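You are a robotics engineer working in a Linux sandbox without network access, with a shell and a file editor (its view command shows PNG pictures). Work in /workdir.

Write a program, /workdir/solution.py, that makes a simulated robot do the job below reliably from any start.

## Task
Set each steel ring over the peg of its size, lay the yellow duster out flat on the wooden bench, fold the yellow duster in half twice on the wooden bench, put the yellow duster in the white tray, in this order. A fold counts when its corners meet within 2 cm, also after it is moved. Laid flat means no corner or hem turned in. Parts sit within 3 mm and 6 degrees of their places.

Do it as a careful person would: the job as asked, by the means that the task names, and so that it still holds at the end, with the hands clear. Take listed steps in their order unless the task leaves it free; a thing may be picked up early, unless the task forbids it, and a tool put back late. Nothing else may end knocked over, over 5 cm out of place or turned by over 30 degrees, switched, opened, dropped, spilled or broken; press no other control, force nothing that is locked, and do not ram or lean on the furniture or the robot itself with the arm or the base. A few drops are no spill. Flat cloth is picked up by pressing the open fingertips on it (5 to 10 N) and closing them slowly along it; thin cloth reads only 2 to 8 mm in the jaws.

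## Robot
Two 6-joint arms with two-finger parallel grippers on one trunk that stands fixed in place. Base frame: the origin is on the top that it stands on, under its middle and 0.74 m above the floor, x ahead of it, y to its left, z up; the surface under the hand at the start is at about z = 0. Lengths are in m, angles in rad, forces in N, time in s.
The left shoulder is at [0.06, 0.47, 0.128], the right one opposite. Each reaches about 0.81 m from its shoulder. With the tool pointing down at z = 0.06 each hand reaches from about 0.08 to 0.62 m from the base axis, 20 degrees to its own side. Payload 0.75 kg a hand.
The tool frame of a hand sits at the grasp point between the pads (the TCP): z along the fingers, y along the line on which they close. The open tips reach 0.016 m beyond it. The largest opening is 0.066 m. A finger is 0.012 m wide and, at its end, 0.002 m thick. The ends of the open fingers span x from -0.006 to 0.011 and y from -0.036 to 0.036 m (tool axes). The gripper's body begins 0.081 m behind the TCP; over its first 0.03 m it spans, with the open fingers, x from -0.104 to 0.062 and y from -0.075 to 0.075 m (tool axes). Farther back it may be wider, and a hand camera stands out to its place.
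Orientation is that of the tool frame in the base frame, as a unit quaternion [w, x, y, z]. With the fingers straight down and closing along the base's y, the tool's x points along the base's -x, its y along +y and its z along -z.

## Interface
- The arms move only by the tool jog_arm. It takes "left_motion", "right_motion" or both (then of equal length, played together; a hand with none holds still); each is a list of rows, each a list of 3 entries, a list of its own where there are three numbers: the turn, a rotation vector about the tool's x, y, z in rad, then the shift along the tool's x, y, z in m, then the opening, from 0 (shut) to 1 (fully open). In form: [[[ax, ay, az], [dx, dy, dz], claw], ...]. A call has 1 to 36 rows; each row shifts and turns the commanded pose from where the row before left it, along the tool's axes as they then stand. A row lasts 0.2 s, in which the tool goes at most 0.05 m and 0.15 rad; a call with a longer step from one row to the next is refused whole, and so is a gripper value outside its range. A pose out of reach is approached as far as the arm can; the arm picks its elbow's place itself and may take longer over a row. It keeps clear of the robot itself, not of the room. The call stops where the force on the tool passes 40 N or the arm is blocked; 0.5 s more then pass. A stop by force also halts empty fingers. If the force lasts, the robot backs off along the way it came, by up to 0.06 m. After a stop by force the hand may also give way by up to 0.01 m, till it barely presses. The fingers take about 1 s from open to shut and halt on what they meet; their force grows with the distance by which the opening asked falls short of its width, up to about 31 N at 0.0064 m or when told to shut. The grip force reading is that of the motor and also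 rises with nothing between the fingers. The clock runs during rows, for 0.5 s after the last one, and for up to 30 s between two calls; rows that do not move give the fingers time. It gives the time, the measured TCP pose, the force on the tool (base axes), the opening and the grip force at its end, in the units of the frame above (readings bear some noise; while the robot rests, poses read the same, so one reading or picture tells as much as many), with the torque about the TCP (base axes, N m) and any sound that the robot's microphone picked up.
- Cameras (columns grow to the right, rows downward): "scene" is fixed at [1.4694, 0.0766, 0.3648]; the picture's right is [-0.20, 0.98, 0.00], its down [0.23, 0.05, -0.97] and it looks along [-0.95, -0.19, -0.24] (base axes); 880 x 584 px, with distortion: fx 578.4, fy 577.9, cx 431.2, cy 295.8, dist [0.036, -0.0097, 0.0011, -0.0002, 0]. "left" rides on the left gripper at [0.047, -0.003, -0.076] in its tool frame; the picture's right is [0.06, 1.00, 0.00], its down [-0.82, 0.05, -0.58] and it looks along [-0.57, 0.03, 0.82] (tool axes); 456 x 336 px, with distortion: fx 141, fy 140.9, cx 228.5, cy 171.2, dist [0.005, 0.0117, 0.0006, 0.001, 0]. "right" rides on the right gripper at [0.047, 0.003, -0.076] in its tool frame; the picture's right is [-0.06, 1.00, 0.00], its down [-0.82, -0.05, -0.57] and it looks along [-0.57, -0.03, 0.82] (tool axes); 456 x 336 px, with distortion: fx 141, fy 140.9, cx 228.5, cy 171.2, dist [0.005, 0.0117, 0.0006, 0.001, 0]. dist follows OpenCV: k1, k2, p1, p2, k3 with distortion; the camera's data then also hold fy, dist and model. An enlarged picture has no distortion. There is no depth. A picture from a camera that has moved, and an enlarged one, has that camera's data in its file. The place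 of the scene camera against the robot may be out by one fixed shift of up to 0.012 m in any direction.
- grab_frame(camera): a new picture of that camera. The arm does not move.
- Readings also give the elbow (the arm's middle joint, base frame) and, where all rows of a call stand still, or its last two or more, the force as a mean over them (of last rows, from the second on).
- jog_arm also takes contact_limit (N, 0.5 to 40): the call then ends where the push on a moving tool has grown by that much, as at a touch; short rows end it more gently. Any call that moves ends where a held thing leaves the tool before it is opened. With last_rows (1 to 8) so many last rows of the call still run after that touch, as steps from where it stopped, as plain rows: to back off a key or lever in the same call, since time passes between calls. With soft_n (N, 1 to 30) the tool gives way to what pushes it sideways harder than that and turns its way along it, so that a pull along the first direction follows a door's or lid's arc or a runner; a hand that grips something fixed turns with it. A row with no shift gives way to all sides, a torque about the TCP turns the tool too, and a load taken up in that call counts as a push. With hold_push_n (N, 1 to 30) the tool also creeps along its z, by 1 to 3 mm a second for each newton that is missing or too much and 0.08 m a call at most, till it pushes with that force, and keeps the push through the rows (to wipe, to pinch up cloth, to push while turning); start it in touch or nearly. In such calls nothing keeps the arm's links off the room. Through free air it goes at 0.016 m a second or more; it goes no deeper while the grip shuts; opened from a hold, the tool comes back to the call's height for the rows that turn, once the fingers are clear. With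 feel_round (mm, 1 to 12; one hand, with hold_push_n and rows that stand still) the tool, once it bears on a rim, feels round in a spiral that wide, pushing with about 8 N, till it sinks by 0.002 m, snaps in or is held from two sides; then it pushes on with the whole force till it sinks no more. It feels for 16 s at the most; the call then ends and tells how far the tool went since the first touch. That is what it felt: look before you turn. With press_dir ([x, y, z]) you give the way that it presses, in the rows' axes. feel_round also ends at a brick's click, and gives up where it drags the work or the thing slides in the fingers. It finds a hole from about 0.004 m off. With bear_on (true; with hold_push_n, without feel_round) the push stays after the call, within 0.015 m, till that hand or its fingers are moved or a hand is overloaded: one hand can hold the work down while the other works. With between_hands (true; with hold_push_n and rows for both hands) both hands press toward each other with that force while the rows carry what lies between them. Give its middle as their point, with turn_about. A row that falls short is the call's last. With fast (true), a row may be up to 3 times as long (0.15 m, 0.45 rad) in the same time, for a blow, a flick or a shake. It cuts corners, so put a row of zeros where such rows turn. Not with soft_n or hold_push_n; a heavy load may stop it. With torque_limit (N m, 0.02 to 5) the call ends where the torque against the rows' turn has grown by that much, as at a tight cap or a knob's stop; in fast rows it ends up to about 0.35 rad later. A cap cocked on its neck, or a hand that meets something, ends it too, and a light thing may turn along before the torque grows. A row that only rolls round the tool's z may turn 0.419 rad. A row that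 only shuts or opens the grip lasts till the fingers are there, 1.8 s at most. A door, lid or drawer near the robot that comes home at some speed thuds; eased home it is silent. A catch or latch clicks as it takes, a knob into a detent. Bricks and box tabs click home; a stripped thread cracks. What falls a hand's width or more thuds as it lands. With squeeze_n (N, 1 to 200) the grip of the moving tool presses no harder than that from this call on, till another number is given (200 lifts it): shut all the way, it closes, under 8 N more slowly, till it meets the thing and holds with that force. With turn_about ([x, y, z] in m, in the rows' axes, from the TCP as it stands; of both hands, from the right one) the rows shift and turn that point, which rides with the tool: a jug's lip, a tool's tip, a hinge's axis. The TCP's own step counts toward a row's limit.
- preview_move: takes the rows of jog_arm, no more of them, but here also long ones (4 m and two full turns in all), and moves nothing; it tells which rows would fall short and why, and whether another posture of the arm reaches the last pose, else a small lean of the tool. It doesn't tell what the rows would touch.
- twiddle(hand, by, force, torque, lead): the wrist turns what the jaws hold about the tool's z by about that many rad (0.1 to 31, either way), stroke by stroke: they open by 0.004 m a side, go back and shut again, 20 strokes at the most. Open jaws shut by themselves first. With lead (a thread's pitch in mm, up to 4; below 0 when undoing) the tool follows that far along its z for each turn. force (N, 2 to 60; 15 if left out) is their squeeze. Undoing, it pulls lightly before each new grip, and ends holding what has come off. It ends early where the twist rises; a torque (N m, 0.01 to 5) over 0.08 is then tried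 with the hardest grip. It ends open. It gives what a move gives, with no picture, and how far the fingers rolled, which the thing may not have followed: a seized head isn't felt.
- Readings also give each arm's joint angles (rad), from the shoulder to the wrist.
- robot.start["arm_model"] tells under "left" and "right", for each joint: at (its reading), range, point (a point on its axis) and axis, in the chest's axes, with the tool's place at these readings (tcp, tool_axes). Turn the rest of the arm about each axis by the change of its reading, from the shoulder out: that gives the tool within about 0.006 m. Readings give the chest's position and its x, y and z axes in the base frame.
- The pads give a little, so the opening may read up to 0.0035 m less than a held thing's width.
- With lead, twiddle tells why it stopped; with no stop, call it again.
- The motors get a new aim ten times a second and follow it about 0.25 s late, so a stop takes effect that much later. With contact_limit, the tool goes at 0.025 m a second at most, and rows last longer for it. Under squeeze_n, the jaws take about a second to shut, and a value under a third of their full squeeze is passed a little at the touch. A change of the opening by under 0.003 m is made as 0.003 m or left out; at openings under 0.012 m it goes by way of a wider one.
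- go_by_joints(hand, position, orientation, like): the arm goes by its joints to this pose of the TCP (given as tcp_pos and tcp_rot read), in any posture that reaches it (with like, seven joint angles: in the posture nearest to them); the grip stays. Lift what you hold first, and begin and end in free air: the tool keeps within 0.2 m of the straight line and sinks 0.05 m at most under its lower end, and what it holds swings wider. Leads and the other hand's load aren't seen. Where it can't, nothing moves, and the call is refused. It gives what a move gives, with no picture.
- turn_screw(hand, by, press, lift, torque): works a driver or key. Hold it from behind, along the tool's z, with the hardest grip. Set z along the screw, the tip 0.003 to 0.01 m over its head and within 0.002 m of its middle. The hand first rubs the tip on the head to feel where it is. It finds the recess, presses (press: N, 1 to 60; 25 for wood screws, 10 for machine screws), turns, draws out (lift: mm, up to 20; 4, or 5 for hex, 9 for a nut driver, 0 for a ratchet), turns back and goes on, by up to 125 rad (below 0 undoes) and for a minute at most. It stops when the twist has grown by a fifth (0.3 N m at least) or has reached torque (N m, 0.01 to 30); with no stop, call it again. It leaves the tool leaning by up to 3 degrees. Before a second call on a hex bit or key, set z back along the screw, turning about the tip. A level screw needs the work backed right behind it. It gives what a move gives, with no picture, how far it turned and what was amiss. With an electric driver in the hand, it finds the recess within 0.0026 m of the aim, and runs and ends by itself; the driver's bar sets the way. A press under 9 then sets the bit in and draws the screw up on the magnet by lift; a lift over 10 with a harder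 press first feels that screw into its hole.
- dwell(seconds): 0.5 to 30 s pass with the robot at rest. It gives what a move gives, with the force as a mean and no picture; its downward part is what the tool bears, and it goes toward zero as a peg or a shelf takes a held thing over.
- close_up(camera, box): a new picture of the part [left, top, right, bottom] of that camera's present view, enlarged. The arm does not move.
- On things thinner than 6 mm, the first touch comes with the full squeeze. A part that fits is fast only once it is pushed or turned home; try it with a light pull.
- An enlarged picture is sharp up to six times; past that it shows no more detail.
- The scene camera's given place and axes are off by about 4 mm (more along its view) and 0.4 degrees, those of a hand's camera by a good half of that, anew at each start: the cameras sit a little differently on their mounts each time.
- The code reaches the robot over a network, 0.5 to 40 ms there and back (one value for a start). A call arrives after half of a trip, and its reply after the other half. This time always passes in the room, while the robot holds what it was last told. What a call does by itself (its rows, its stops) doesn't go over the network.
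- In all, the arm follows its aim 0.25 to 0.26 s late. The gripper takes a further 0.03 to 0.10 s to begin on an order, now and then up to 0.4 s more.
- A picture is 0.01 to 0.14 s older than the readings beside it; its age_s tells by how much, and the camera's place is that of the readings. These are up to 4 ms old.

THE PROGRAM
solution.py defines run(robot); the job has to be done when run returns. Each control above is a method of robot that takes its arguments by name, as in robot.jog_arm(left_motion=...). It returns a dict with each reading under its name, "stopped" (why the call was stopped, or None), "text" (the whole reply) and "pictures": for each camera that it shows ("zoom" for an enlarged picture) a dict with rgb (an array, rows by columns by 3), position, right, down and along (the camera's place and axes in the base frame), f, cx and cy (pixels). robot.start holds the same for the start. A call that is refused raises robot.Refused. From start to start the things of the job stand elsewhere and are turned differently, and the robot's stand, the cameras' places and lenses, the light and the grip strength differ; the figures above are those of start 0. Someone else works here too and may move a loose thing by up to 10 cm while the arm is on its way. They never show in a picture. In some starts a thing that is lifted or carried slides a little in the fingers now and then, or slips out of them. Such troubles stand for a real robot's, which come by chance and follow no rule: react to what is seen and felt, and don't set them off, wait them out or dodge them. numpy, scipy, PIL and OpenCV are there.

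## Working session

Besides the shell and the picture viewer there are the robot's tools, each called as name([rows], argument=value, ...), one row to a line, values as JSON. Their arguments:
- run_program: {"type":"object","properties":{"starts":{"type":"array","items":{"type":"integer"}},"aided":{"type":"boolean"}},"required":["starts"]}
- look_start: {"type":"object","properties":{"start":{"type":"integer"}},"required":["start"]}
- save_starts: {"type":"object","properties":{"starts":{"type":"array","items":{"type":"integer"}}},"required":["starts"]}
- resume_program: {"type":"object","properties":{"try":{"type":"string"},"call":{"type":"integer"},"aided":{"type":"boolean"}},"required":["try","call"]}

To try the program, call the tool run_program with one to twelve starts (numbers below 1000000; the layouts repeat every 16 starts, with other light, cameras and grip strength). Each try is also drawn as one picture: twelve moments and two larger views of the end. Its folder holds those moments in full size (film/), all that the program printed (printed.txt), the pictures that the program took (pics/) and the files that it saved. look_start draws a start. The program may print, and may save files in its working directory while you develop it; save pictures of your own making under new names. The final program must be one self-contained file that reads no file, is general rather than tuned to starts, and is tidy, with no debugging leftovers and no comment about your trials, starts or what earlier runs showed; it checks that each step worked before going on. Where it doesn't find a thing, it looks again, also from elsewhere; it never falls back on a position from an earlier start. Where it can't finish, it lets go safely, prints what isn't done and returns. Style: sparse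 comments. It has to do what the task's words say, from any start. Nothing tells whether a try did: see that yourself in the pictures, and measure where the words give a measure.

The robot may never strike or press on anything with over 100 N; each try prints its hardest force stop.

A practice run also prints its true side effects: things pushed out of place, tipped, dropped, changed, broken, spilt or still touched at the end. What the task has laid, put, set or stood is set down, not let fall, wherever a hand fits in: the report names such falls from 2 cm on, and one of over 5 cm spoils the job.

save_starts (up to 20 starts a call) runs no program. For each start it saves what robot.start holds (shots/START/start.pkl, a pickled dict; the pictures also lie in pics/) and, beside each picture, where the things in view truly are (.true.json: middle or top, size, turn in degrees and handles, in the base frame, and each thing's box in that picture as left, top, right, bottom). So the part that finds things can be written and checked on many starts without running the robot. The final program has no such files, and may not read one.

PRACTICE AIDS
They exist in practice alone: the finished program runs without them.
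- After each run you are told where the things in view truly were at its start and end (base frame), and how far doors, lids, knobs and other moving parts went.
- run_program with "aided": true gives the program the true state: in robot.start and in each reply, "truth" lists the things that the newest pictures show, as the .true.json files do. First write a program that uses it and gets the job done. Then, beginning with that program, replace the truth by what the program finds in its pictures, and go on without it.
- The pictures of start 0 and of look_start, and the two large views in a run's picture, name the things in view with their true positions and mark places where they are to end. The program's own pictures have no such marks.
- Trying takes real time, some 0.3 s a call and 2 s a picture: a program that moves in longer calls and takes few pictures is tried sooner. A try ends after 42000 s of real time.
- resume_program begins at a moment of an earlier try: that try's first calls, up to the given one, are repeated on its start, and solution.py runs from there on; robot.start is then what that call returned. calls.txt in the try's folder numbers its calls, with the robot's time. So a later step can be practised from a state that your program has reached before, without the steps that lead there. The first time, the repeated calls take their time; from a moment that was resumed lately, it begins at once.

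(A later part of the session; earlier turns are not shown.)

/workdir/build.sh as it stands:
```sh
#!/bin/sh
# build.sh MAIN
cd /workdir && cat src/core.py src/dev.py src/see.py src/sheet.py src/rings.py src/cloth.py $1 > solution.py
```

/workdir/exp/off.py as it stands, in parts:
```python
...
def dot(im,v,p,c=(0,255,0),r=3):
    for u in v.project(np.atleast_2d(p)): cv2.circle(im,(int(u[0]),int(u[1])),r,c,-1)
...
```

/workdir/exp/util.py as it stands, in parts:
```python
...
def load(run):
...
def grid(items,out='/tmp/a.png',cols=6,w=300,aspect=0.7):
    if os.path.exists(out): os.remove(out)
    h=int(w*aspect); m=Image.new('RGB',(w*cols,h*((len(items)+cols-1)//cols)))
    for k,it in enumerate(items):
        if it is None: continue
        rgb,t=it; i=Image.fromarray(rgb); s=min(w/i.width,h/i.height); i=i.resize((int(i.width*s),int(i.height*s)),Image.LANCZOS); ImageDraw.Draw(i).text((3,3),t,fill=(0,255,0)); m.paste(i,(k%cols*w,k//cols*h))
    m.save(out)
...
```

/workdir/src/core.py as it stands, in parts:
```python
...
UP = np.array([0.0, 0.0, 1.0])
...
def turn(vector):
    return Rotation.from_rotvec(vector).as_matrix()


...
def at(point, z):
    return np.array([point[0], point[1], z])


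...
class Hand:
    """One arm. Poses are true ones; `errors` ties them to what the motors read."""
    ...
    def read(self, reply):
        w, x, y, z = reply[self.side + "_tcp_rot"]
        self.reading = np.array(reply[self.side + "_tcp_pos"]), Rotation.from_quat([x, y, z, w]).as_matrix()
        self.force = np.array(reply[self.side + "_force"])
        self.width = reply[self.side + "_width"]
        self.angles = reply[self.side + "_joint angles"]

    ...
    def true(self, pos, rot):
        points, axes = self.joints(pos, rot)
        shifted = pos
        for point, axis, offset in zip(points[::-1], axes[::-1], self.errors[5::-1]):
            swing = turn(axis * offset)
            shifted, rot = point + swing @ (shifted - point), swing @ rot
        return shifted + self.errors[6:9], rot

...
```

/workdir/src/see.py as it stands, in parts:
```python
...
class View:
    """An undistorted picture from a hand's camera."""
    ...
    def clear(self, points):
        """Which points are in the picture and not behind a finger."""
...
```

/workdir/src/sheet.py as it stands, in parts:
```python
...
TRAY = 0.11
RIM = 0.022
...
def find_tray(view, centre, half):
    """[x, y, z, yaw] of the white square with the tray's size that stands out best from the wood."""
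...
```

```bash
cd /workdir && cat src/see.py
```

```text
BORES = (30, 24, 20, 16, 12, 8)
OUTER = dict(zip(BORES, (0.0534, 0.0473, 0.0423, 0.0373, 0.0322, 0.0272)))
PEG_PLACE = dict(zip(BORES, (0.0, 0.0611, 0.1167, 0.1673, 0.2128, 0.2533)))
THICK = 0.014
CHAMFER = 0.0009
BOARD = 0.010
SEAT = 0.0263
PEG_TOP = 0.043
GRID = 0.0015
ROUND = np.stack([level(a) for a in np.linspace(0, 2 * np.pi, 36, endpoint=False)])


class View:
    """An undistorted picture from a hand's camera."""

    def __init__(self, picture, hand):
        self.hand, self.reading, self.opening = hand, hand.reading, hand.width
        self.focal = picture["f"]
        self.middle = np.array([picture["cx"], picture["cy"]])
        pos, rot = self.reading
        axes = Rotation.from_matrix(np.c_[picture["right"], picture["down"], picture["along"]]).as_matrix()
        self.swing = (rot @ hand.mount[1]).T @ axes
        self.locate()
        self.rgb = picture["rgb"]
        self.logs = np.log(cv2.GaussianBlur(self.rgb.astype(np.float32), (0, 0), 0.8) + 6)
        light = np.exp(self.logs).mean(2)
        self.layers = np.dstack([light / np.median(light), 1.5 * (self.logs[..., 0] - self.logs[..., 2])])

    def locate(self):
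        self.pos, rot = self.hand.camera(self.reading)
        self.rot = rot @ self.swing

    def clear(self, points):
        """Which points are in the picture and not behind a finger."""
        pos, rot = self.hand.true(*self.reading)
        lens, rays = (self.pos - pos) @ rot, (points - self.pos) @ rot
        near = lens + rays * (lens[0] - 0.012) / np.maximum(-rays[..., :1], 1e-6)
        far = lens + rays / np.maximum(-rays[..., :1] / (lens[0] + 0.007), rays[..., 2:] / (TIP - lens[2]))
        aside = abs(near[..., 1]) - self.opening / 2
        hidden = (near[..., 2] < TIP + 0.004 - 0.4 * np.maximum(0, aside - 0.005)) & (abs(far[..., 1]) > self.opening / 2 - 0.005)
        return self.inside(self.project(points)) & ~hidden

    def plan(self, centre, half):
        """The ground round a point as seen from above: places, log colours and where they are valid."""
        ticks = np.arange(-half, half + GRID / 2, GRID)
        places = centre + np.stack(np.meshgrid(ticks, ticks, [0.0], indexing="ij"), -1)[:, :, 0]
        valid = self.clear(places)
        if valid.sum() < 100:
            raise Trouble("the camera does not show the place")
        return places, self.sample(self.logs, self.project(places)), valid

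    def project(self, points):
        local = (points - self.pos) @ self.rot
        return self.focal * local[..., :2] / np.maximum(local[..., 2:], 1e-3) + self.middle

    def ground(self, pixels, z):
        flat = (pixels - self.middle) / self.focal
        rays = np.concatenate([flat, np.ones_like(flat[..., :1])], -1) @ self.rot.T
        return self.pos + rays * (z - self.pos[2]) / np.minimum(rays[..., 2:], -0.02)

    def inside(self, pixels, margin=2):
        return ((pixels >= margin) & (pixels < np.array(self.rgb.shape[1::-1]) - margin)).all(-1)

    def pixel(self, point):
        """Size of a pixel at the point."""
        return (point - self.pos) @ self.rot[:, 2] / self.focal

    @staticmethod
    def sample(image, pixels):
        flat = pixels.reshape(-1, pixels.shape[-2], 2).astype(np.float32)
        values = np.concatenate([cv2.remap(image, part, None, cv2.INTER_LINEAR, borderMode=cv2.BORDER_REPLICATE)
                                 for part in np.array_split(flat, len(flat) // 30000 + 1)])
        return values.reshape(pixels.shape[:-1] + image.shape[2:])

    def grain(self, blur):
        """Edge directions as doubled angles, of nearly unit length where an edge is clear."""
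        smooth = cv2.GaussianBlur(self.layers, (0, 0), blur)
        slope = (np.gradient(smooth, axis=1) + 1j * np.gradient(smooth, axis=0)) * blur
        field = (slope ** 2).sum(2) / ((abs(slope) ** 2).sum(2) + 0.07 ** 2)
        return np.dstack([field.real, field.imag]).astype(np.float32)

    def normals(self, points, tangents):
        pixels = self.project(points)
        along = unit(self.project(points + 1e-4 * tangents) - pixels)
        return pixels, along[..., ::-1] * [1, -1]

    def agreement(self, grain, points, tangents):
        pixels, across = self.normals(points, tangents)
        doubled = np.stack([across[..., 0] ** 2 - across[..., 1] ** 2, 2 * across[..., 0] * across[..., 1]], -1)
        return (self.sample(grain, pixels) * doubled).sum(-1) * self.inside(pixels)

    def snap(self, model, start, spread, windows):
        """Fits model(x) -> (points, tangents) to the edges nearby; gives x and which points lie on one."""
        x = np.array(start, float)
        for window in windows:
            points, tangents = model(x)
            pixels, across = self.normals(points, tangents)
            size = self.pixel(points.mean(0))
            span = max(2.5, window / size)
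            steps = np.linspace(-span, span, 41)
            profile = self.sample(self.layers, pixels[:, None] + across[:, None] * steps[:, None])
            strength = norm(gaussian_filter1d(profile, 1.5, axis=1, order=1, mode="nearest")) * 20 / span
            peak = (strength * np.exp(-0.7 * (steps / span) ** 2)).argmax(1)
            weight = strength ** 2 * (abs(np.arange(41) - peak[:, None]) <= 3) + 1e-12
            edges = pixels + across * ((weight * steps).sum(1) / weight.sum(1))[:, None]
            seen = self.inside(pixels, 4) & (strength[np.arange(len(peak)), peak] > 0.025) & (abs(peak - 20) < 18)
            noise = max(0.5, 0.12 * span)

            def misfit(x):
                off = ((self.project(model(x)[0]) - edges) * across).sum(1) / noise
                return np.r_[np.sign(off) * np.sqrt(np.log1p(off ** 2)) * seen, (x - start) / spread]

            x = least_squares(misfit, x, x_scale=spread, max_nfev=12).x
        return x, seen & (abs(misfit(x)[:len(seen)]) < 1.3)


def ring_edges(top, lean, bore, sight=None, bias=0.0):
    """Rims of a ring's upper face, with its chamfers if a line of sight is given; lean is its turn about x and y."""
    axes = turn(np.r_[lean, 0.0])
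    spokes, axis = ROUND @ axes.T, axes[:, 2]
    outward = np.r_[spokes, -spokes]
    rims = np.r_[spokes * OUTER[bore] / 2, spokes * bore / 2000] + bias * outward
    if sight is None:
        rims -= CHAMFER * np.r_[0.45 * spokes, -spokes]
    else:
        rims -= CHAMFER * np.where(((outward + axis) @ sight < 0)[:, None], axis, outward)
    return np.asarray(top)[..., None, :] + rims, np.cross(axis, outward)


class Ring:
    def __init__(self, top, lean, bore, score):
        self.top, self.lean, self.bore, self.score = top, lean, bore, score
        self.axis = turn(np.r_[lean, 0.0])[:, 2]
        self.middle = top - self.axis * THICK / 2
        self.tilt = norm(lean)


def fit_ring(view, top, reach, bores=BORES, depth=(-0.008, 0.0, 0.008), leans=(0.28, 0.55)):
    """The ring whose upper face best fits the picture within reach of top."""
    step = max(0.0013, reach / 9)
    grain = view.grain(max(1.0, 0.7 * step / view.pixel(top)))
    sight = unit(top - view.pos)
    side = unit(np.cross(sight, level(0.3)))
    ticks = np.arange(-reach, reach + 1e-6, step)
    places = np.array([top + a * side + b * np.cross(sight, side) for a in ticks for b in ticks if np.hypot(a, b) <= reach])
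    places = view.ground(view.project(places), top[2])
    tilts = [np.zeros(2)] + [lean * spoke[:2] for lean in leans for spoke in ROUND[::4 if lean < 0.4 else 3]]
    tilts = [lean for lean in tilts if not lean.any() or turn(np.r_[lean, 0.0])[:, 2] @ sight < -0.3]
    sight = sight if len(bores) > 1 else None
    trials = []
    for bore in bores:
        for lean in tilts:
            tops = np.concatenate([places + unit(places - view.pos) * d for d in (depth if not lean.any() else (0.0,))])
            points, tangents = ring_edges(tops, lean, bore, sight)
            match = view.agreement(grain, points[:, ::2], tangents[::2]).mean(1)
            trials.append((match.max() - 0.1 * norm(lean), bore, np.r_[tops[match.argmax()], lean, 0.0]))
    grain = view.grain(max(1.0, 0.0005 / view.pixel(top)))

    def refine(bore, start, sight, windows):
        def model(x):
            return ring_edges(x[:3], x[3:5], bore, sight, x[5])
        x, _ = view.snap(model, start, np.array([0.006, 0.006, 0.006, 0.15, 0.15, 0.0001]), windows)
        return Ring(x[:3], x[3:5], bore, view.agreement(grain, *model(x)).mean())

    rings = [refine(bore, start, sight, (0.003, 0.002, 0.0012, 0.001))
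             for _, bore, start in sorted(trials, key=lambda trial: -trial[0])[:4]]
    ring = max(rings, key=lambda ring: ring.score - 0.1 * ring.tilt - 4 * abs(ring.top[2] - top[2]))
    face = refine(ring.bore, np.r_[ring.top, ring.lean, 0.0], None, (0.0012, 0.001))
    return Ring(face.top, face.lean, ring.bore, max(ring.score, face.score))


def peaks(score, least, apart):
    found = np.argwhere((score == maximum_filter(score, apart)) & (score > least))
    return sorted(map(tuple, found), key=lambda index: -score[index])


def yellowness(logs):
    """About 0 for wood and greys, above for yellow, below for red."""
    return 2.25 * logs[..., 1] - 1.25 * logs[..., 0] - logs[..., 2]


def band(image, inner, outer):
    """Mean of a plan image over a circular band round each place."""
    count = int(outer / GRID) + 1
    radius = norm(np.mgrid[-count:count + 1, -count:count + 1].T) * GRID
    kernel = np.clip((outer - radius) / GRID + 0.5, 0, 1) * (radius >= inner)
    return cv2.filter2D(image.astype(np.float32), -1, kernel / kernel.sum())


def spot_rings(view, centre, half):
    """Places that look like a bright grey band round a hole."""
    places, logs, valid = view.plan(at(centre, THICK + BOARD / 2), half)
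    light, warmth = logs.mean(2), logs[..., 0] - logs[..., 2]
    cold = np.percentile(warmth[valid], 65) - warmth
    steel = np.clip((cold - 0.22) / 0.16, 0, 1) * np.clip((light - np.median(light[valid]) + 0.3) / 0.2, 0, 1)
    steel *= valid & (cold < 0.95)
    scores = [band(steel, bore / 2000, outer / 2) - 0.55 * band(steel, 0, bore / 2500)
              - 0.55 * band(steel, outer / 2 + 0.002, outer / 2 + 0.008) for bore, outer in OUTER.items()]
    return [places[index] for index in peaks(np.max(scores, 0) * valid, 0.36, 31)]


def peg_top(stand, bore):
    """A stand is [x, y, z, yaw] of the top of its largest peg."""
    return stand[:3] + PEG_PLACE[bore] * level(stand[3])


def fit_peg(view, top, bore, reach):
    """The place and score of the peg's top that best fits the picture within reach of top."""
    far = ROUND @ unit(at(top - view.pos, 0)) > 0
    tangents = np.cross(UP, ROUND)

    def model(x):
        rim = ROUND * (bore / 2000 - 0.0005 + x[2]) - np.outer(np.where(far, 0.0015, PEG_TOP - SEAT), UP)
        return at(x, top[2]) + rim, tangents

    step = max(0.0008, reach / 8)
    ticks = np.arange(-reach, reach + 1e-6, step)
    shifts = np.stack(np.meshgrid(ticks, ticks, [0.0]), -1).reshape(-1, 1, 3)
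    grain = view.grain(max(1.0, 0.7 * step / view.pixel(top)))
    match = view.agreement(grain, model(at(top, 0))[0] + shifts, tangents).mean(1)
    x, _ = view.snap(model, at(top, 0) + shifts[match.argmax(), 0], np.array([0.003, 0.003, 0.0003]), (0.002, 0.0012, 0.001))
    return at(x, top[2]), view.agreement(view.grain(max(1.0, 0.0005 / view.pixel(top))), *model(x)).mean()


def spot_pegs(view, centre, half, least=3.6):
    """{bore: top} for a row of dark grey discs with the stand's spacing and sizes."""
    places, logs, valid = view.plan(at(centre, (PEG_TOP + SEAT) / 2), half)
    row, sizes = np.array(list(PEG_PLACE.values())), np.array(BORES) / 2000 - 0.0005
    red = 2 * logs[..., 0] - logs[..., 2]
    scores = np.array([band(red, size + 0.002, size + 0.006) - band(red, 0.4 * size, size + 0.0005) for size in sizes])
    rough = np.array([abs(band(red, 0.4 * size, size) - band(red, 0, 0.5 * size)) for size in sizes])
    scores = (scores - rough) * (band(valid, 0, 0.006) > 0.9)
    found = peaks(scores.max(0), 0.35, 17)[:30]
    spots, radii = np.array([places[i] for i in found]), np.array([sizes[scores[:, i, j].argmax()] for i, j in found])
    best, pegs = least, {}
    for i, j in np.ndindex(len(spots), len(spots)):
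        for k in range(4):
            scale = norm(spots[j] - spots[i]) / (row[k + 2] - row[k])
            if abs(scale - 1) < 0.15:
                guesses = spots[i] + np.outer((row - row[k]) * scale, unit(spots[j] - spots[i]))
                misses = (norm(guesses[:, None] - spots) / 0.012) ** 2 + ((radii - sizes[:, None] * scale) / 0.005) ** 2
                fits = np.maximum(0, 1 - misses.min(1))
                if fits.sum() - abs(scale - 1) > best:
                    best = fits.sum() - abs(scale - 1)
                    pegs = {bore: spots[n] for bore, n, fit in zip(BORES, misses.argmin(1), fits) if fit > 0}
    return {bore: view.ground(view.project(spot + UP * (PEG_TOP - SEAT) / 2), PEG_TOP) for bore, spot in pegs.items()}


class Mark:
    """A thing that stays in place while it is seen from several sides: [x, y, z, yaw]."""

    def __init__(self, place, height, leeway):
        self.place, self.height, self.leeway = np.array(place, float), height, leeway


class Survey:
    """Learns the arms' errors and the marks' places together from sightings."""

    def __init__(self, hands):
        self.hands = hands
        self.sightings = []

    def add(self, view, mark, point, along=0.0, ranged=False):
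        pos, rot = view.hand.camera(view.reading)
        self.sightings.append((view.hand, view.reading, (point - pos) @ rot, mark, along, ranged))

    def solve(self):
        marks = list({id(sighting[3]): sighting[3] for sighting in self.sightings}.values())
        count = len(ARM_ERRORS)
        for sweep in range(4):
            weights = np.concatenate([1 / ARM_ERRORS] * 2 + [[1, 1, 1 / mark.leeway, 1] for mark in marks])
            misses = np.concatenate([-hand.errors for hand in self.hands]
                                    + [[0, 0, mark.height - mark.place[2], 0] for mark in marks])
            matrix, values, frames = [np.diag(weights)], [weights * misses], {}
            for hand, reading, local, mark, along, ranged in self.sightings:
                if id(reading) not in frames:
                    frames[id(reading)] = hand.camera(reading) + hand.joints(*reading)
                pos, rot, points, axes = frames[id(reading)]
                ray, distance = rot @ unit(local), norm(local)
                point = mark.place[:3] + along * level(mark.place[3])
                slopes = np.zeros((3, len(weights)))
                first, place = count * self.hands.index(hand), 2 * count + 4 * marks.index(mark)
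                slopes[:, first:first + count] = np.r_[np.cross(axes, point - points), np.eye(3),
                                                       np.cross(reading[1].T, point - pos), reading[1].T].T
                slopes[:, place:place + 4] = -np.c_[np.eye(3), along * level(mark.place[3] + np.pi / 2)]
                scale = (np.eye(3) - np.outer(ray, ray)) / (0.0005 + 0.002 * distance)
                scale += np.outer(ray, ray) / (distance * (0.015 if ranged else 1.0))
                miss = scale @ (point - pos - rot @ local)
                trust = 1 / np.sqrt(1 + miss @ miss / (400, 36, 9, 9)[sweep])
                matrix.append(trust * scale @ slopes)
                values.append(trust * miss)
            matrix = np.vstack(matrix)
            change = np.linalg.solve(matrix.T @ matrix, matrix.T @ np.concatenate(values))
            for hand, part in zip(self.hands, change[:2 * count].reshape(2, -1)):
                hand.errors = hand.errors + part
            for mark, part in zip(marks, change[2 * count:].reshape(-1, 4)):
                mark.place = mark.place + part
        log('   survey misses', np.sort([norm(v) for v in values[1:]])[[len(values) // 2 - 1, -1]], len(values) - 1)  # dev
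```

```bash
cd /workdir && cat src/rings.py
```

```text
GRASP = np.array([0.0, 0.0, 0.010])
SEARCH = (("right", (0.53, -0.26), 1.3), ("right", (0.3, -0.15), 0.3), ("right", (0.57, -0.17), None),
          ("right", (0.4, -0.03), None), ("left", (0.52, -0.1), -1.4), ("left", (0.3, 0.0), -0.6),
          ("left", (0.62, 0.04), None), ("right", (0.2, -0.1), None), ("right", (0.55, -0.42), -0.9),
          ("left", (0.4, 0.22), None))


class Held:
    """A ring in the jaws: its middle in tool axes, and the tool's tilt that makes it level."""

    def __init__(self, hand, ring):
        pose = hand.now
        rot = axes_of(pose)
        axis = ring.axis @ rot
        self.bore = ring.bore
        self.middle = (ring.middle - pose[:3]) @ rot
        self.tilt = np.arctan2(-axis[0], -axis[2])


class Rings:
    """Finds the rings and sets each over its peg."""

    def __init__(self, body):
        self.body = body
        self.survey = Survey(body.hands)
        self.stand = None
        self.loose = {}
        self.seated = set()
        self.tried = {bore: [] for bore in BORES}

    def missing(self):
        return [bore for bore in BORES if bore not in self.seated]

    def run(self):
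        for count in range(24):
            if not self.missing():
                return
            try:
                if self.stand is None or not self.loose:
                    self.search(*((1, 0.012) if count else (6, 0.05)))
                self.fetch(min(self.loose, key=self.effort))
            except Trouble as trouble:
                print("Trying again:", trouble)
                log('TROUBLE', trouble)  # dev

    def effort(self, bore):
        return norm(self.loose[bore].place[:3] - self.body.right.shoulder) + 0.1 * len(self.tried[bore])

    def search(self, least, slack):
        """Looks over the bench until the stand and the rings that are left are known."""
        for count, (side, place, yaw) in enumerate(SEARCH):
            if count >= least and self.stand and set(self.missing()) <= set(self.loose):
                return
            hand, centre = getattr(self.body, side), at(place, 0.0)
            self.body.alone(hand, hand.pose(centre, yaw, spot=eye(0.35, 0.15)), 0.23, grip=JAW, hold=1)
            DEV['tag'] = 'survey'  # dev
            view = self.body.picture(hand, centre, 1.4)
            self.see_stand(view, centre, slack)
            for top in self.spots(view, centre, 0.3)[:8]:
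                DEV['tag'] = 'spot'  # dev
                close = self.body.picture(hand, top, min(6.0, 24 * norm(top - view.pos)))
                self.note(close, fit_ring(close, top, 0.005), slack)
            self.survey.solve()
            dev_marks(self)  # dev
        if self.stand is None or not self.loose:
            raise Trouble("the stand or the rings are not to be seen")

    def spots(self, view, centre, half):
        """Tops of what may be rings, apart from those that are done."""
        tops = []
        for top in spot_rings(view, centre, half):
            raised = view.ground(view.project(top), SEAT + THICK)
            pegs = [bore for bore in BORES if self.stand and norm(raised - peg_top(self.stand.place, bore)) < 0.016]
            if not self.seated.intersection(pegs) and view.clear(top + 0.014 * ROUND).all():
                tops.append(raised if pegs else top)
        return tops

    def see_stand(self, view, centre, slack):
        fits = {bore: fit_peg(view, top, bore, 0.004) for bore, top in spot_pegs(view, centre, 0.3).items()}
        tops = {bore: top for bore, (top, score) in fits.items() if score > 0.5}
        log('   pegs', {b: round(float(s), 2) for b, (t, s) in fits.items()})  # dev
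        if len(tops) < 4:
            return
        first, last = max(tops), min(tops)
        yaw = heading(tops[last] - tops[first])
        place = np.r_[tops[first] - PEG_PLACE[first] * level(yaw), yaw]
        if self.stand is None or norm((place - self.stand.place)[:2]) > 1.5 * slack:
            self.stand = Mark(place, PEG_TOP, 0.0003)
        for bore, top in tops.items():
            self.survey.add(view, self.stand, top, PEG_PLACE[bore])

    def note(self, view, ring, slack):
        """Keeps a sighting of a ring; False if it is a poor one or the ring is on its peg."""
        log('   ring', ring.bore, ring.top, round(np.degrees(ring.tilt)), round(ring.score, 2))  # dev
        if ring.score < 0.62 or view.clear(ring.top + ROUND * OUTER[ring.bore] / 2).mean() < 0.9:
            return False
        if self.stand and self.sits(view, ring):
            self.seated.add(ring.bore)
            self.loose.pop(ring.bore, None)
            return False
        mark = self.loose.get(ring.bore)
        if mark is None or norm(mark.place[:3] - ring.top) > slack:
            mark = self.loose[ring.bore] = Mark(np.r_[ring.top, 0.0], THICK + BOARD / 2, 0.006)
        self.seated.discard(ring.bore)
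        self.survey.add(view, mark, ring.top, ranged=True)
        return True

    def sits(self, view, ring, peg=None, leeway=0.004):
        peg = peg_top(self.stand.place, ring.bore) if peg is None else peg
        off = norm((view.ground(view.project(ring.top), SEAT + THICK) - peg)[:2])
        return off < leeway and ring.tilt < 0.15 and ring.top[2] < SEAT + THICK + 0.011

    def fetch(self, bore):
        body, top = self.body, self.loose[bore].place[:3]

        def lean(hand):
            try:
                return hand.pose(top, spot=GRASP, spare=0.003)[4]
            except Trouble:
                return np.pi

        hand = body.right if lean(body.right) <= max(0.7, lean(body.left)) else body.left
        view, ring = self.inspect(hand, bore)
        held = self.grasp(hand, view, ring)
        try:
            if hand is body.right and self.seat(hand, held):
                return
        except Trouble:
            self.stage(hand, held)
            raise
        self.stage(hand, held)

    def inspect(self, hand, bore):
        """A last close look at a ring, which follows it if it has been moved."""
        mark = self.loose.pop(bore)
        top = mark.place[:3]
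        for _ in range(3):
            self.body.alone(hand, hand.pose(top, spot=eye(0.17, 0.2)), 0.085, grip=JAW, hold=1)
            DEV['tag'] = f'ring{bore}'  # dev
            view = self.body.picture(hand, top, 3.0)
            ring = fit_ring(view, top, 0.009)
            if ring.score > 0.62 and abs(ring.top[2] - top[2]) < 0.012:
                if ring.bore == bore:
                    self.loose[bore] = mark
                if not self.note(view, ring, 0.007):
                    raise Trouble("that ring needs no moving")
                mark = self.loose.pop(ring.bore)
                self.survey.solve()
                rest = THICK + self.ground_under(view, ring, mark.place[2])
                rests = ring.tilt < 0.1 and abs(mark.place[2] - rest) < 0.011
                if rests:
                    mark.height, mark.leeway = rest, 0.0005
                    self.survey.solve()
                view.locate()
                return view, Ring(mark.place[:3], ring.lean * (not rests), ring.bore, ring.score)
            wide = self.body.picture(hand, top, 1.2)
            spots = [spot for spot in self.spots(wide, top, 0.15)
                     if all(norm(spot - other.place[:3]) > 0.025 for other in self.loose.values())]
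            if not spots:
                break
            top = min(spots, key=lambda spot: norm(spot - top))
        raise Trouble(f"the {bore} mm ring is not where it was")

    @staticmethod
    def ground_under(view, ring, z):
        """Height of what a level ring lies on, told by the colour round it."""
        around = ring.top - THICK * UP + ROUND * (OUTER[ring.bore] / 2 + 0.008)
        red = (yellowness(view.sample(view.logs, view.project(around))) < -0.38).mean()
        return BOARD * (red > 0.55 or (red > 0.15 and z > THICK + BOARD / 2))

    def clutter(self, view, centre, half, boards):
        """Places round a point, and which of them something stands on."""
        places, logs, valid = view.plan(centre, half)
        hue = yellowness(logs)
        taken = valid & ((hue > 0.35) | (boards & (hue < -0.38)))
        for bore, mark in self.loose.items():
            taken |= norm((places - mark.place[:3])[..., :2]) < OUTER[bore] / 2 + 0.003
        if self.stand and centre[2] < SEAT:
            along = (places - self.stand.place[:3]) @ turn(self.stand.place[3] * UP)
            taken |= (abs(along[..., 0] - 0.12) < 0.162) & (abs(along[..., 1]) < 0.035 - 0.05 * along[..., 0])
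        return places, taken

    def grasp(self, hand, view, ring):
        body = self.body
        radius = OUTER[ring.bore] / 2
        opening = min(JAW, 2 * radius + 0.02)
        places, taken = self.clutter(view, at(ring.middle, max(0.0, ring.middle[2] - THICK / 2)), 0.06, ring.middle[2] < 0.013)
        wanted = body.right.pose(peg_top(self.stand.place, ring.bore) + 0.03 * UP, spot=GRASP)[4]
        choices = []
        for swing in np.radians(np.arange(-90, 91, 10)):
            yaw = hand.bearing(ring.middle) + swing
            ahead, aside = ring.axis @ level(yaw), ring.axis @ level(yaw + np.pi / 2)
            tilt = np.clip(wanted - np.arcsin(ahead), -0.45, 0.6)
            try:
                pose = hand.pose(ring.middle + (0.002 + 0.003 * ring.tilt) * UP, yaw, tilt, GRASP, 0.006)
            except Trouble:
                continue
            local = abs((places - ring.middle) @ turn(yaw * UP))
            fingers = (local[..., 0] < 0.011) & (local[..., 1] > radius) & (local[..., 1] < opening / 2 + 0.007)
            cost = 6 * taken[fingers].mean() + 0.25 * swing ** 2 + 3 * abs(aside) + 3 * abs(pose[4] - tilt)
            cost += sum(np.cos(yaw - tried) ** 6 for tried in self.tried[ring.bore][-3:])
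            choices.append((cost + 20 * max(0.0, abs(pose[4]) - 0.85), pose))
        if not choices:
            raise Trouble(f"the {ring.bore} mm ring is out of reach")
        pose = min(choices, key=lambda choice: choice[0])[1]
        dev_grasp(hand, ring, pose)  # dev
        body.ease({hand: moved(pose, (0.016 + radius * np.sin(ring.tilt) / 2) * UP)}, 0.0025, grip=opening)
        for push in range(3):
            if hand.now[2] < pose[2] + 0.002 or (push and hand.force[2] > 9):
                break
            body.shift(hand, (pose[2] - hand.now[2]) * UP, speed=0.06)
        if hand.now[2] < pose[2] + 0.006 + 0.008 * ring.tilt:
            body.move({hand: hand.aim}, grip=0.0)
            if -0.004 < hand.width - 2 * radius < 0.002:
                held = Held(hand, ring)
                body.rise(hand, hand.now[2] + 0.02)
                return held
            body.move({hand: hand.aim}, grip=opening)
        body.rise(hand, pose[2] + 0.035)
        self.tried[ring.bore].append(pose[3])
        self.loose[ring.bore] = Mark(np.r_[ring.top, 0.0], ring.top[2], 0.006)
        raise Trouble(f"the {ring.bore} mm ring was not gripped well")

    @staticmethod
    def check_grip(hand, held):
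        if hand.width < OUTER[held.bore] - 0.008:
            raise Trouble(f"the {held.bore} mm ring slipped out")

    def stage(self, hand, held):
        """Sets a held ring down on free bench, where the right hand can take it squarely."""
        body, centre = self.body, np.array([0.26, -0.04, 0.0])
        if hand.width < 0.015:
            return
        tilt = np.clip(held.tilt, -0.4, 0.85)
        body.alone(hand, hand.pose(at(centre, 0.05) + 0.07 * level(hand.bearing(centre)), tilt=tilt, spot=held.middle), 0.1)
        self.check_grip(hand, held)
        DEV['tag'] = 'stage'  # dev
        view = body.picture(hand, centre, 1.0)
        places, taken = self.clutter(view, centre, 0.12, True)
        for top in spot_rings(view, centre, 0.14):
            taken |= norm(places - top) < 0.03
        room = np.minimum(cv2.distanceTransform((~taken).astype(np.uint8), cv2.DIST_L2, 5) * GRID, 0.06)
        spot = places[np.unravel_index((room - 0.3 * norm(places - centre)).argmax(), room.shape)]
        lowest = THICK / 2 + OUTER[held.bore] / 2 * abs(np.sin(tilt - held.tilt))
        pose = hand.pose(at(spot, lowest + 0.008), tilt=tilt, spot=held.middle, spare=0.003)
        body.move({hand: moved(pose, 0.05 * UP)})
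        body.ease({hand: pose}, 0.006)
        body.shift(hand, -0.007 * UP)
        body.move({hand: hand.aim}, grip=OUTER[held.bore] + 0.016)
        body.rise(hand, hand.now[2] + 0.03)
        self.loose[held.bore] = Mark(np.r_[at(spot, THICK), 0.0], THICK, 0.006)

    def sight(self, hand, held):
        """Measures the peg and the held ring in one picture."""
        top = peg_top(self.stand.place, held.bore)
        self.body.travel({hand: hand.pose(top, tilt=held.tilt, spot=eye(0.14, -0.02))}, 0.1, hold=1)
        self.check_grip(hand, held)
        rot = axes_of(hand.now)
        guess = hand.now[:3] + rot @ held.middle + THICK / 2 * UP
        DEV['tag'] = f'peg{held.bore}'  # dev
        view = self.body.picture(hand, 0.35 * top + 0.65 * guess, 2.2)
        peg, score = fit_peg(view, top, held.bore, 0.008)
        log('   peg', (peg - top) * 1000, round(score, 2))  # dev
        if score < 0.45:
            self.stand, stand = None, self.stand
            self.see_stand(self.body.picture(hand, top, 1.0), top, 0.0)
            raise Trouble(f"the {held.bore} mm peg is not where it was")
        if norm(peg - top) > 0.004:
            self.stand = Mark(self.stand.place + np.r_[peg - top, 0.0], PEG_TOP, 0.0003)
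        self.survey.add(view, self.stand, peg, PEG_PLACE[held.bore])
        self.survey.solve()
        pixel = view.project(peg)
        view.locate()
        ring = fit_ring(view, guess, 0.009, (held.bore,), (-0.004, 0.0, 0.004))
        peg = view.ground(pixel, PEG_TOP)
        dev_held(hand, held, ring, peg)  # dev
        if ring.score < 0.3:
            raise Trouble(f"the {held.bore} mm ring is not to be seen in the jaws")
        return peg, Held(hand, ring)

    def seat(self, hand, held):
        """Brings a held ring down over its peg. False if it has to be gripped anew."""
        body = self.body
        for dither in (0.0, -0.0012, 0.0012):
            top = peg_top(self.stand.place, held.bore)
            if not -0.3 < held.tilt < 0.6 or hand.pose(top + 0.025 * UP, None, held.tilt, held.middle, 0.003)[4] > held.tilt + 0.05:
                return False
            peg, seen = self.sight(hand, held)
            held.middle = seen.middle
            held.tilt += (seen.tilt - held.tilt) * (1.0 if abs(seen.tilt - held.tilt) > 0.05 else 0.7)
            over = peg + (THICK / 2 + 0.004) * UP + dither * level(hand.bearing(peg))
            goal = hand.pose(over, None, held.tilt, held.middle, 0.003)
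            if goal[4] > held.tilt + 0.05 or held.tilt > 0.7:
                return False
            body.ease({hand: goal}, 0.0009)
            self.check_grip(hand, held)
            dev_over(self, hand, held, peg)  # dev
            for step in (0.008, 0.006, 0.005, 0.004, 0.004):
                body.shift(hand, -step * UP)
                sunk = goal[2] - hand.now[2]
                log('   sunk', (hand.now - goal) * 1000)  # dev
                if sunk > 0.0155 or hand.force[2] > 11:
                    break
            if sunk > 0.0125:
                body.move({hand: hand.aim}, grip=OUTER[held.bore] + 0.012)
                self.confirm(hand, held.bore, peg)
                return True
            body.rise(hand, goal[2] + 0.012)
        return False

    def confirm(self, hand, bore, peg):
        top = at(peg, SEAT + THICK)
        self.body.move({hand: [moved(hand.aim, 0.045 * UP), hand.pose(top, tilt=0.2, spot=eye(0.16, 0.25))]}, hold=1)
        DEV['tag'] = f'placed{bore}'  # dev
        view = self.body.picture(hand, top, 3.0)
        ring = fit_ring(view, top, 0.012, (bore,))
        dev_placed(view, ring, peg)  # dev
        if ring.score > 0.35 and self.sits(view, ring, peg):
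            self.seated.add(bore)
        else:
            self.loose[bore] = Mark(np.r_[ring.top, 0.0], ring.top[2], 0.006)
```

```bash
cd /workdir && ./build.sh exp/m1.py && time python3 exp/mock.py 32 41 2>&1 | tail -20
```

```text
32 time 298 calls 288 pics 96 cpu 19 rings 6 cloth state 7
41 time 304 calls 289 pics 94 cpu 19 rings 6 cloth state 7
real	0m38.841s
user	0m38.580s
sys	0m1.035s
```

```bash
cd /workdir && cat exp/off.py && ls shots shots/0 shots/0/pics
```

```text
"""offline helpers: exec(open('/workdir/exp/off.py').read())"""
import sys,time,os,pickle,json; sys.path.insert(0,'/workdir/exp')
from util import *
def log(*a): pass
exec(open('/workdir/src/core.py').read()+open('/workdir/src/see.py').read()+open('/workdir/src/sheet.py').read())
NM={'eight':8,'twelve':12,'sixteen':16,'twenty':20,'twenty-four':24,'thirty':30}
def truth(e): return {NM[t['name'].split()[0]]:t for t in e['truth'] or [] if 'setting ring' in t['name']}
def thing(e,name): return ([t for t in e['truth'] or [] if name in t['name']]+[None])[0]
def hands(s):
    st=pickle.load(open(f'/workdir/shots/{s%16}/start.pkl','rb')); return {k:Hand(k,st) for k in ('left','right')}
def view(e,H):
    h=H[e['cam']]; h.read(e['read'])
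    if 'errors' in e: h.errors=e['errors']
    return View(pic(e),h)
def dot(im,v,p,c=(0,255,0),r=3):
    for u in v.project(np.atleast_2d(p)): cv2.circle(im,(int(u[0]),int(u[1])),r,c,-1)
def drawn(v,s,scale=1):
    im=cv2.resize(v.rgb,None,fx=scale,fy=scale)
    cv2.polylines(im,[(v.project(s.outline)*scale).astype(np.int32)],True,(255,0,255),1)
    for c in s.corners:
        u=(v.project(c.tip)*scale).astype(int); w=(v.project(c.tip+c.inward*.02)*scale).astype(int); cv2.line(im,tuple(map(int,u)),tuple(map(int,w)),(0,0,255),2); cv2.putText(im,f'{c.flaw:.1f}',tuple(map(int,u)),0,.6,(0,0,0),2)
    return im
def middle_of(v): return v.ground(np.array(v.rgb.shape[1::-1])/2.,0.)
np.set_printoptions(precision=4,suppress=True,linewidth=200)
shots:
0
1
10
11
12
13
14
15
17
2
20
24
3
4
5
6
7
8
9

shots/0:
pics
start.pkl

shots/0/pics:
000_left.json
000_left.png
000_left.true.json
000_right.json
000_right.png
000_right.true.json
000_scene.json
000_scene.png
000_scene.true.json
```

```bash
cd /workdir && cat > /tmp/t1.py <<'E'
exec(open('/workdir/exp/off.py').read())
import builtins
out=[]
def log(*a): out.append(a)
ims=[]
for s in list(range(16))+[17,20,24]:
    st=pickle.load(open(f'/workdir/shots/{s}/start.pkl','rb')); h=Hand('left',st)
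    v=View(st['pictures']['left'],h)
    T=json.load(open(f'/workdir/shots/{s}/pics/000_scene.true.json'))
    T=T['things'] if isinstance(T,dict) and 'things' in T else T
    t=[x for x in T if 'tray' in x['name']][0]
    out.clear()
    c=np.array(t['centre'] if 'centre' in t else t['top']); 
    r=find_tray(v,at(c,0)+[0.03,-0.02,0],0.3)
    print(s,c,t.get('turn'),out, r is not None)
    im=v.rgb.copy()
    if r is not None:
        dot(im,v,at(r,RIM)+np.array([[a,b,0] for a in(-1,1) for b in(-1,1)])*TRAY@turn(r[3]*UP).T)
    ims.append(im)
grid(ims[:16],4,400)
E
python3 /tmp/t1.py; grep -n "def grid" -A8 exp/util.py
```

```text
0 [0.584 0.359 0.003] None [('   tray', 0.78, array([0.584, 0.345, 0.022]), 0)] True
1 [0.585 0.37  0.003] None [('   tray', 0.86, array([0.5895, 0.3785, 0.022 ]), 0)] True
2 [0.601 0.35  0.003] None [('   tray', 0.14, array([0.709 , 0.5745, 0.022 ]), 30)] False
3 [0.603 0.338 0.003] None [('   tray', 0.5, array([0.8325, 0.4275, 0.022 ]), 10)] False
4 [0.597 0.349 0.003] None [('   tray', 0.46, array([0.642, 0.335, 0.022]), -5)] False
5 [0.592 0.347 0.003] None [('   tray', 0.15, array([0.844, 0.045, 0.022]), -5)] False
6 [0.593 0.353 0.003] None [('   tray', 0.86, array([0.6155, 0.348 , 0.022 ]), 0)] True
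7 [0.593 0.354 0.003] None [('   tray', 0.81, array([0.6335, 0.349 , 0.022 ]), -5)] True
8 [0.601 0.358 0.003] None [('   tray', 0.16, array([0.5245, 0.533 , 0.022 ]), 25)] False
9 [0.597 0.468 0.003] None [('   tray', 0.53, array([0.8085, 0.472 , 0.022 ]), 0)] False
10 [0.594 0.389 0.003] None [('   tray', 0.46, array([0.8145, 0.33  , 0.022 ]), -5)] False
11 [0.585 0.354 0.003] None [('   tray', 0.56, array([0.5175, 0.349 , 0.022 ]), 5)] False
12 [0.599 0.339 0.003] None [('   tray', 0.57, array([0.581, 0.352, 0.022]), -5)] False
13 [0.607 0.392 0.003] None [('   tray', 0.54, array([0.8275, 0.423 , 0.022 ]), 0)] False
14 [0.59  0.344 0.003] None [('   tray', 0.73, array([0.59 , 0.357, 0.022]), 0)] False
15 [0.6   0.351 0.003] None [('   tray', 0.63, array([0.816, 0.355, 0.022]), 0)] False
17 [0.585 0.37  0.003] None [('   tray', 0.82, array([0.5805, 0.374 , 0.022 ]), 0)] True
20 [0.597 0.349 0.003] None [('   tray', 0.58, array([0.615, 0.335, 0.022]), -5)] False
24 [0.601 0.357 0.003] None [('   tray', 0.65, array([0.5785, 0.352 , 0.022 ]), 5)] False
14:def grid(items,out='/tmp/a.png',cols=6,w=300,aspect=0.7):
15-    if os.path.exists(out): os.remove(out)
16-    h=int(w*aspect); m=Image.new('RGB',(w*cols,h*((len(items)+cols-1)//cols)))
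17-    for k,it in enumerate(items):
18-        if it is None: continue
19-        rgb,t=it; i=Image.fromarray(rgb); s=min(w/i.width,h/i.height); i=i.resize((int(i.width*s),int(i.height*s)),Image.LANCZOS); ImageDraw.Draw(i).text((3,3),t,fill=(0,255,0)); m.paste(i,(k%cols*w,k//cols*h))
20-    m.save(out)
21-if __name__=='__main__':
22-    # util.py cols w tagregex runs...Traceback (most recent call last):
  File "/tmp/t1.py", line 20, in <module>
    grid(ims[:16],4,400)
    ~~~~^^^^^^^^^^^^^^^^
  File "/workdir/exp/util.py", line 19, in grid
    rgb,t=it; i=Image.fromarray(rgb); s=min(w/i.width,h/i.height); i=i.resize((int(i.width*s),int(i.height*s)),Image.LANCZOS); ImageDraw.Draw(i).text((3,3),t,fill=(0,255,0)); m.paste(i,(k%cols*w,k//cols*h))
    ^^^^^
ValueError: too many values to unpack (expected 2)
```

```bash
cd /workdir && sed -i 's/ims.append(im)/ims.append((im,str(s)))/; s/grid(ims\[:16\],4,400)/grid(ims[:16],cols=4,w=400)/' /tmp/t1.py && python3 /tmp/t1.py >/dev/null
```

```text
(no output)
```

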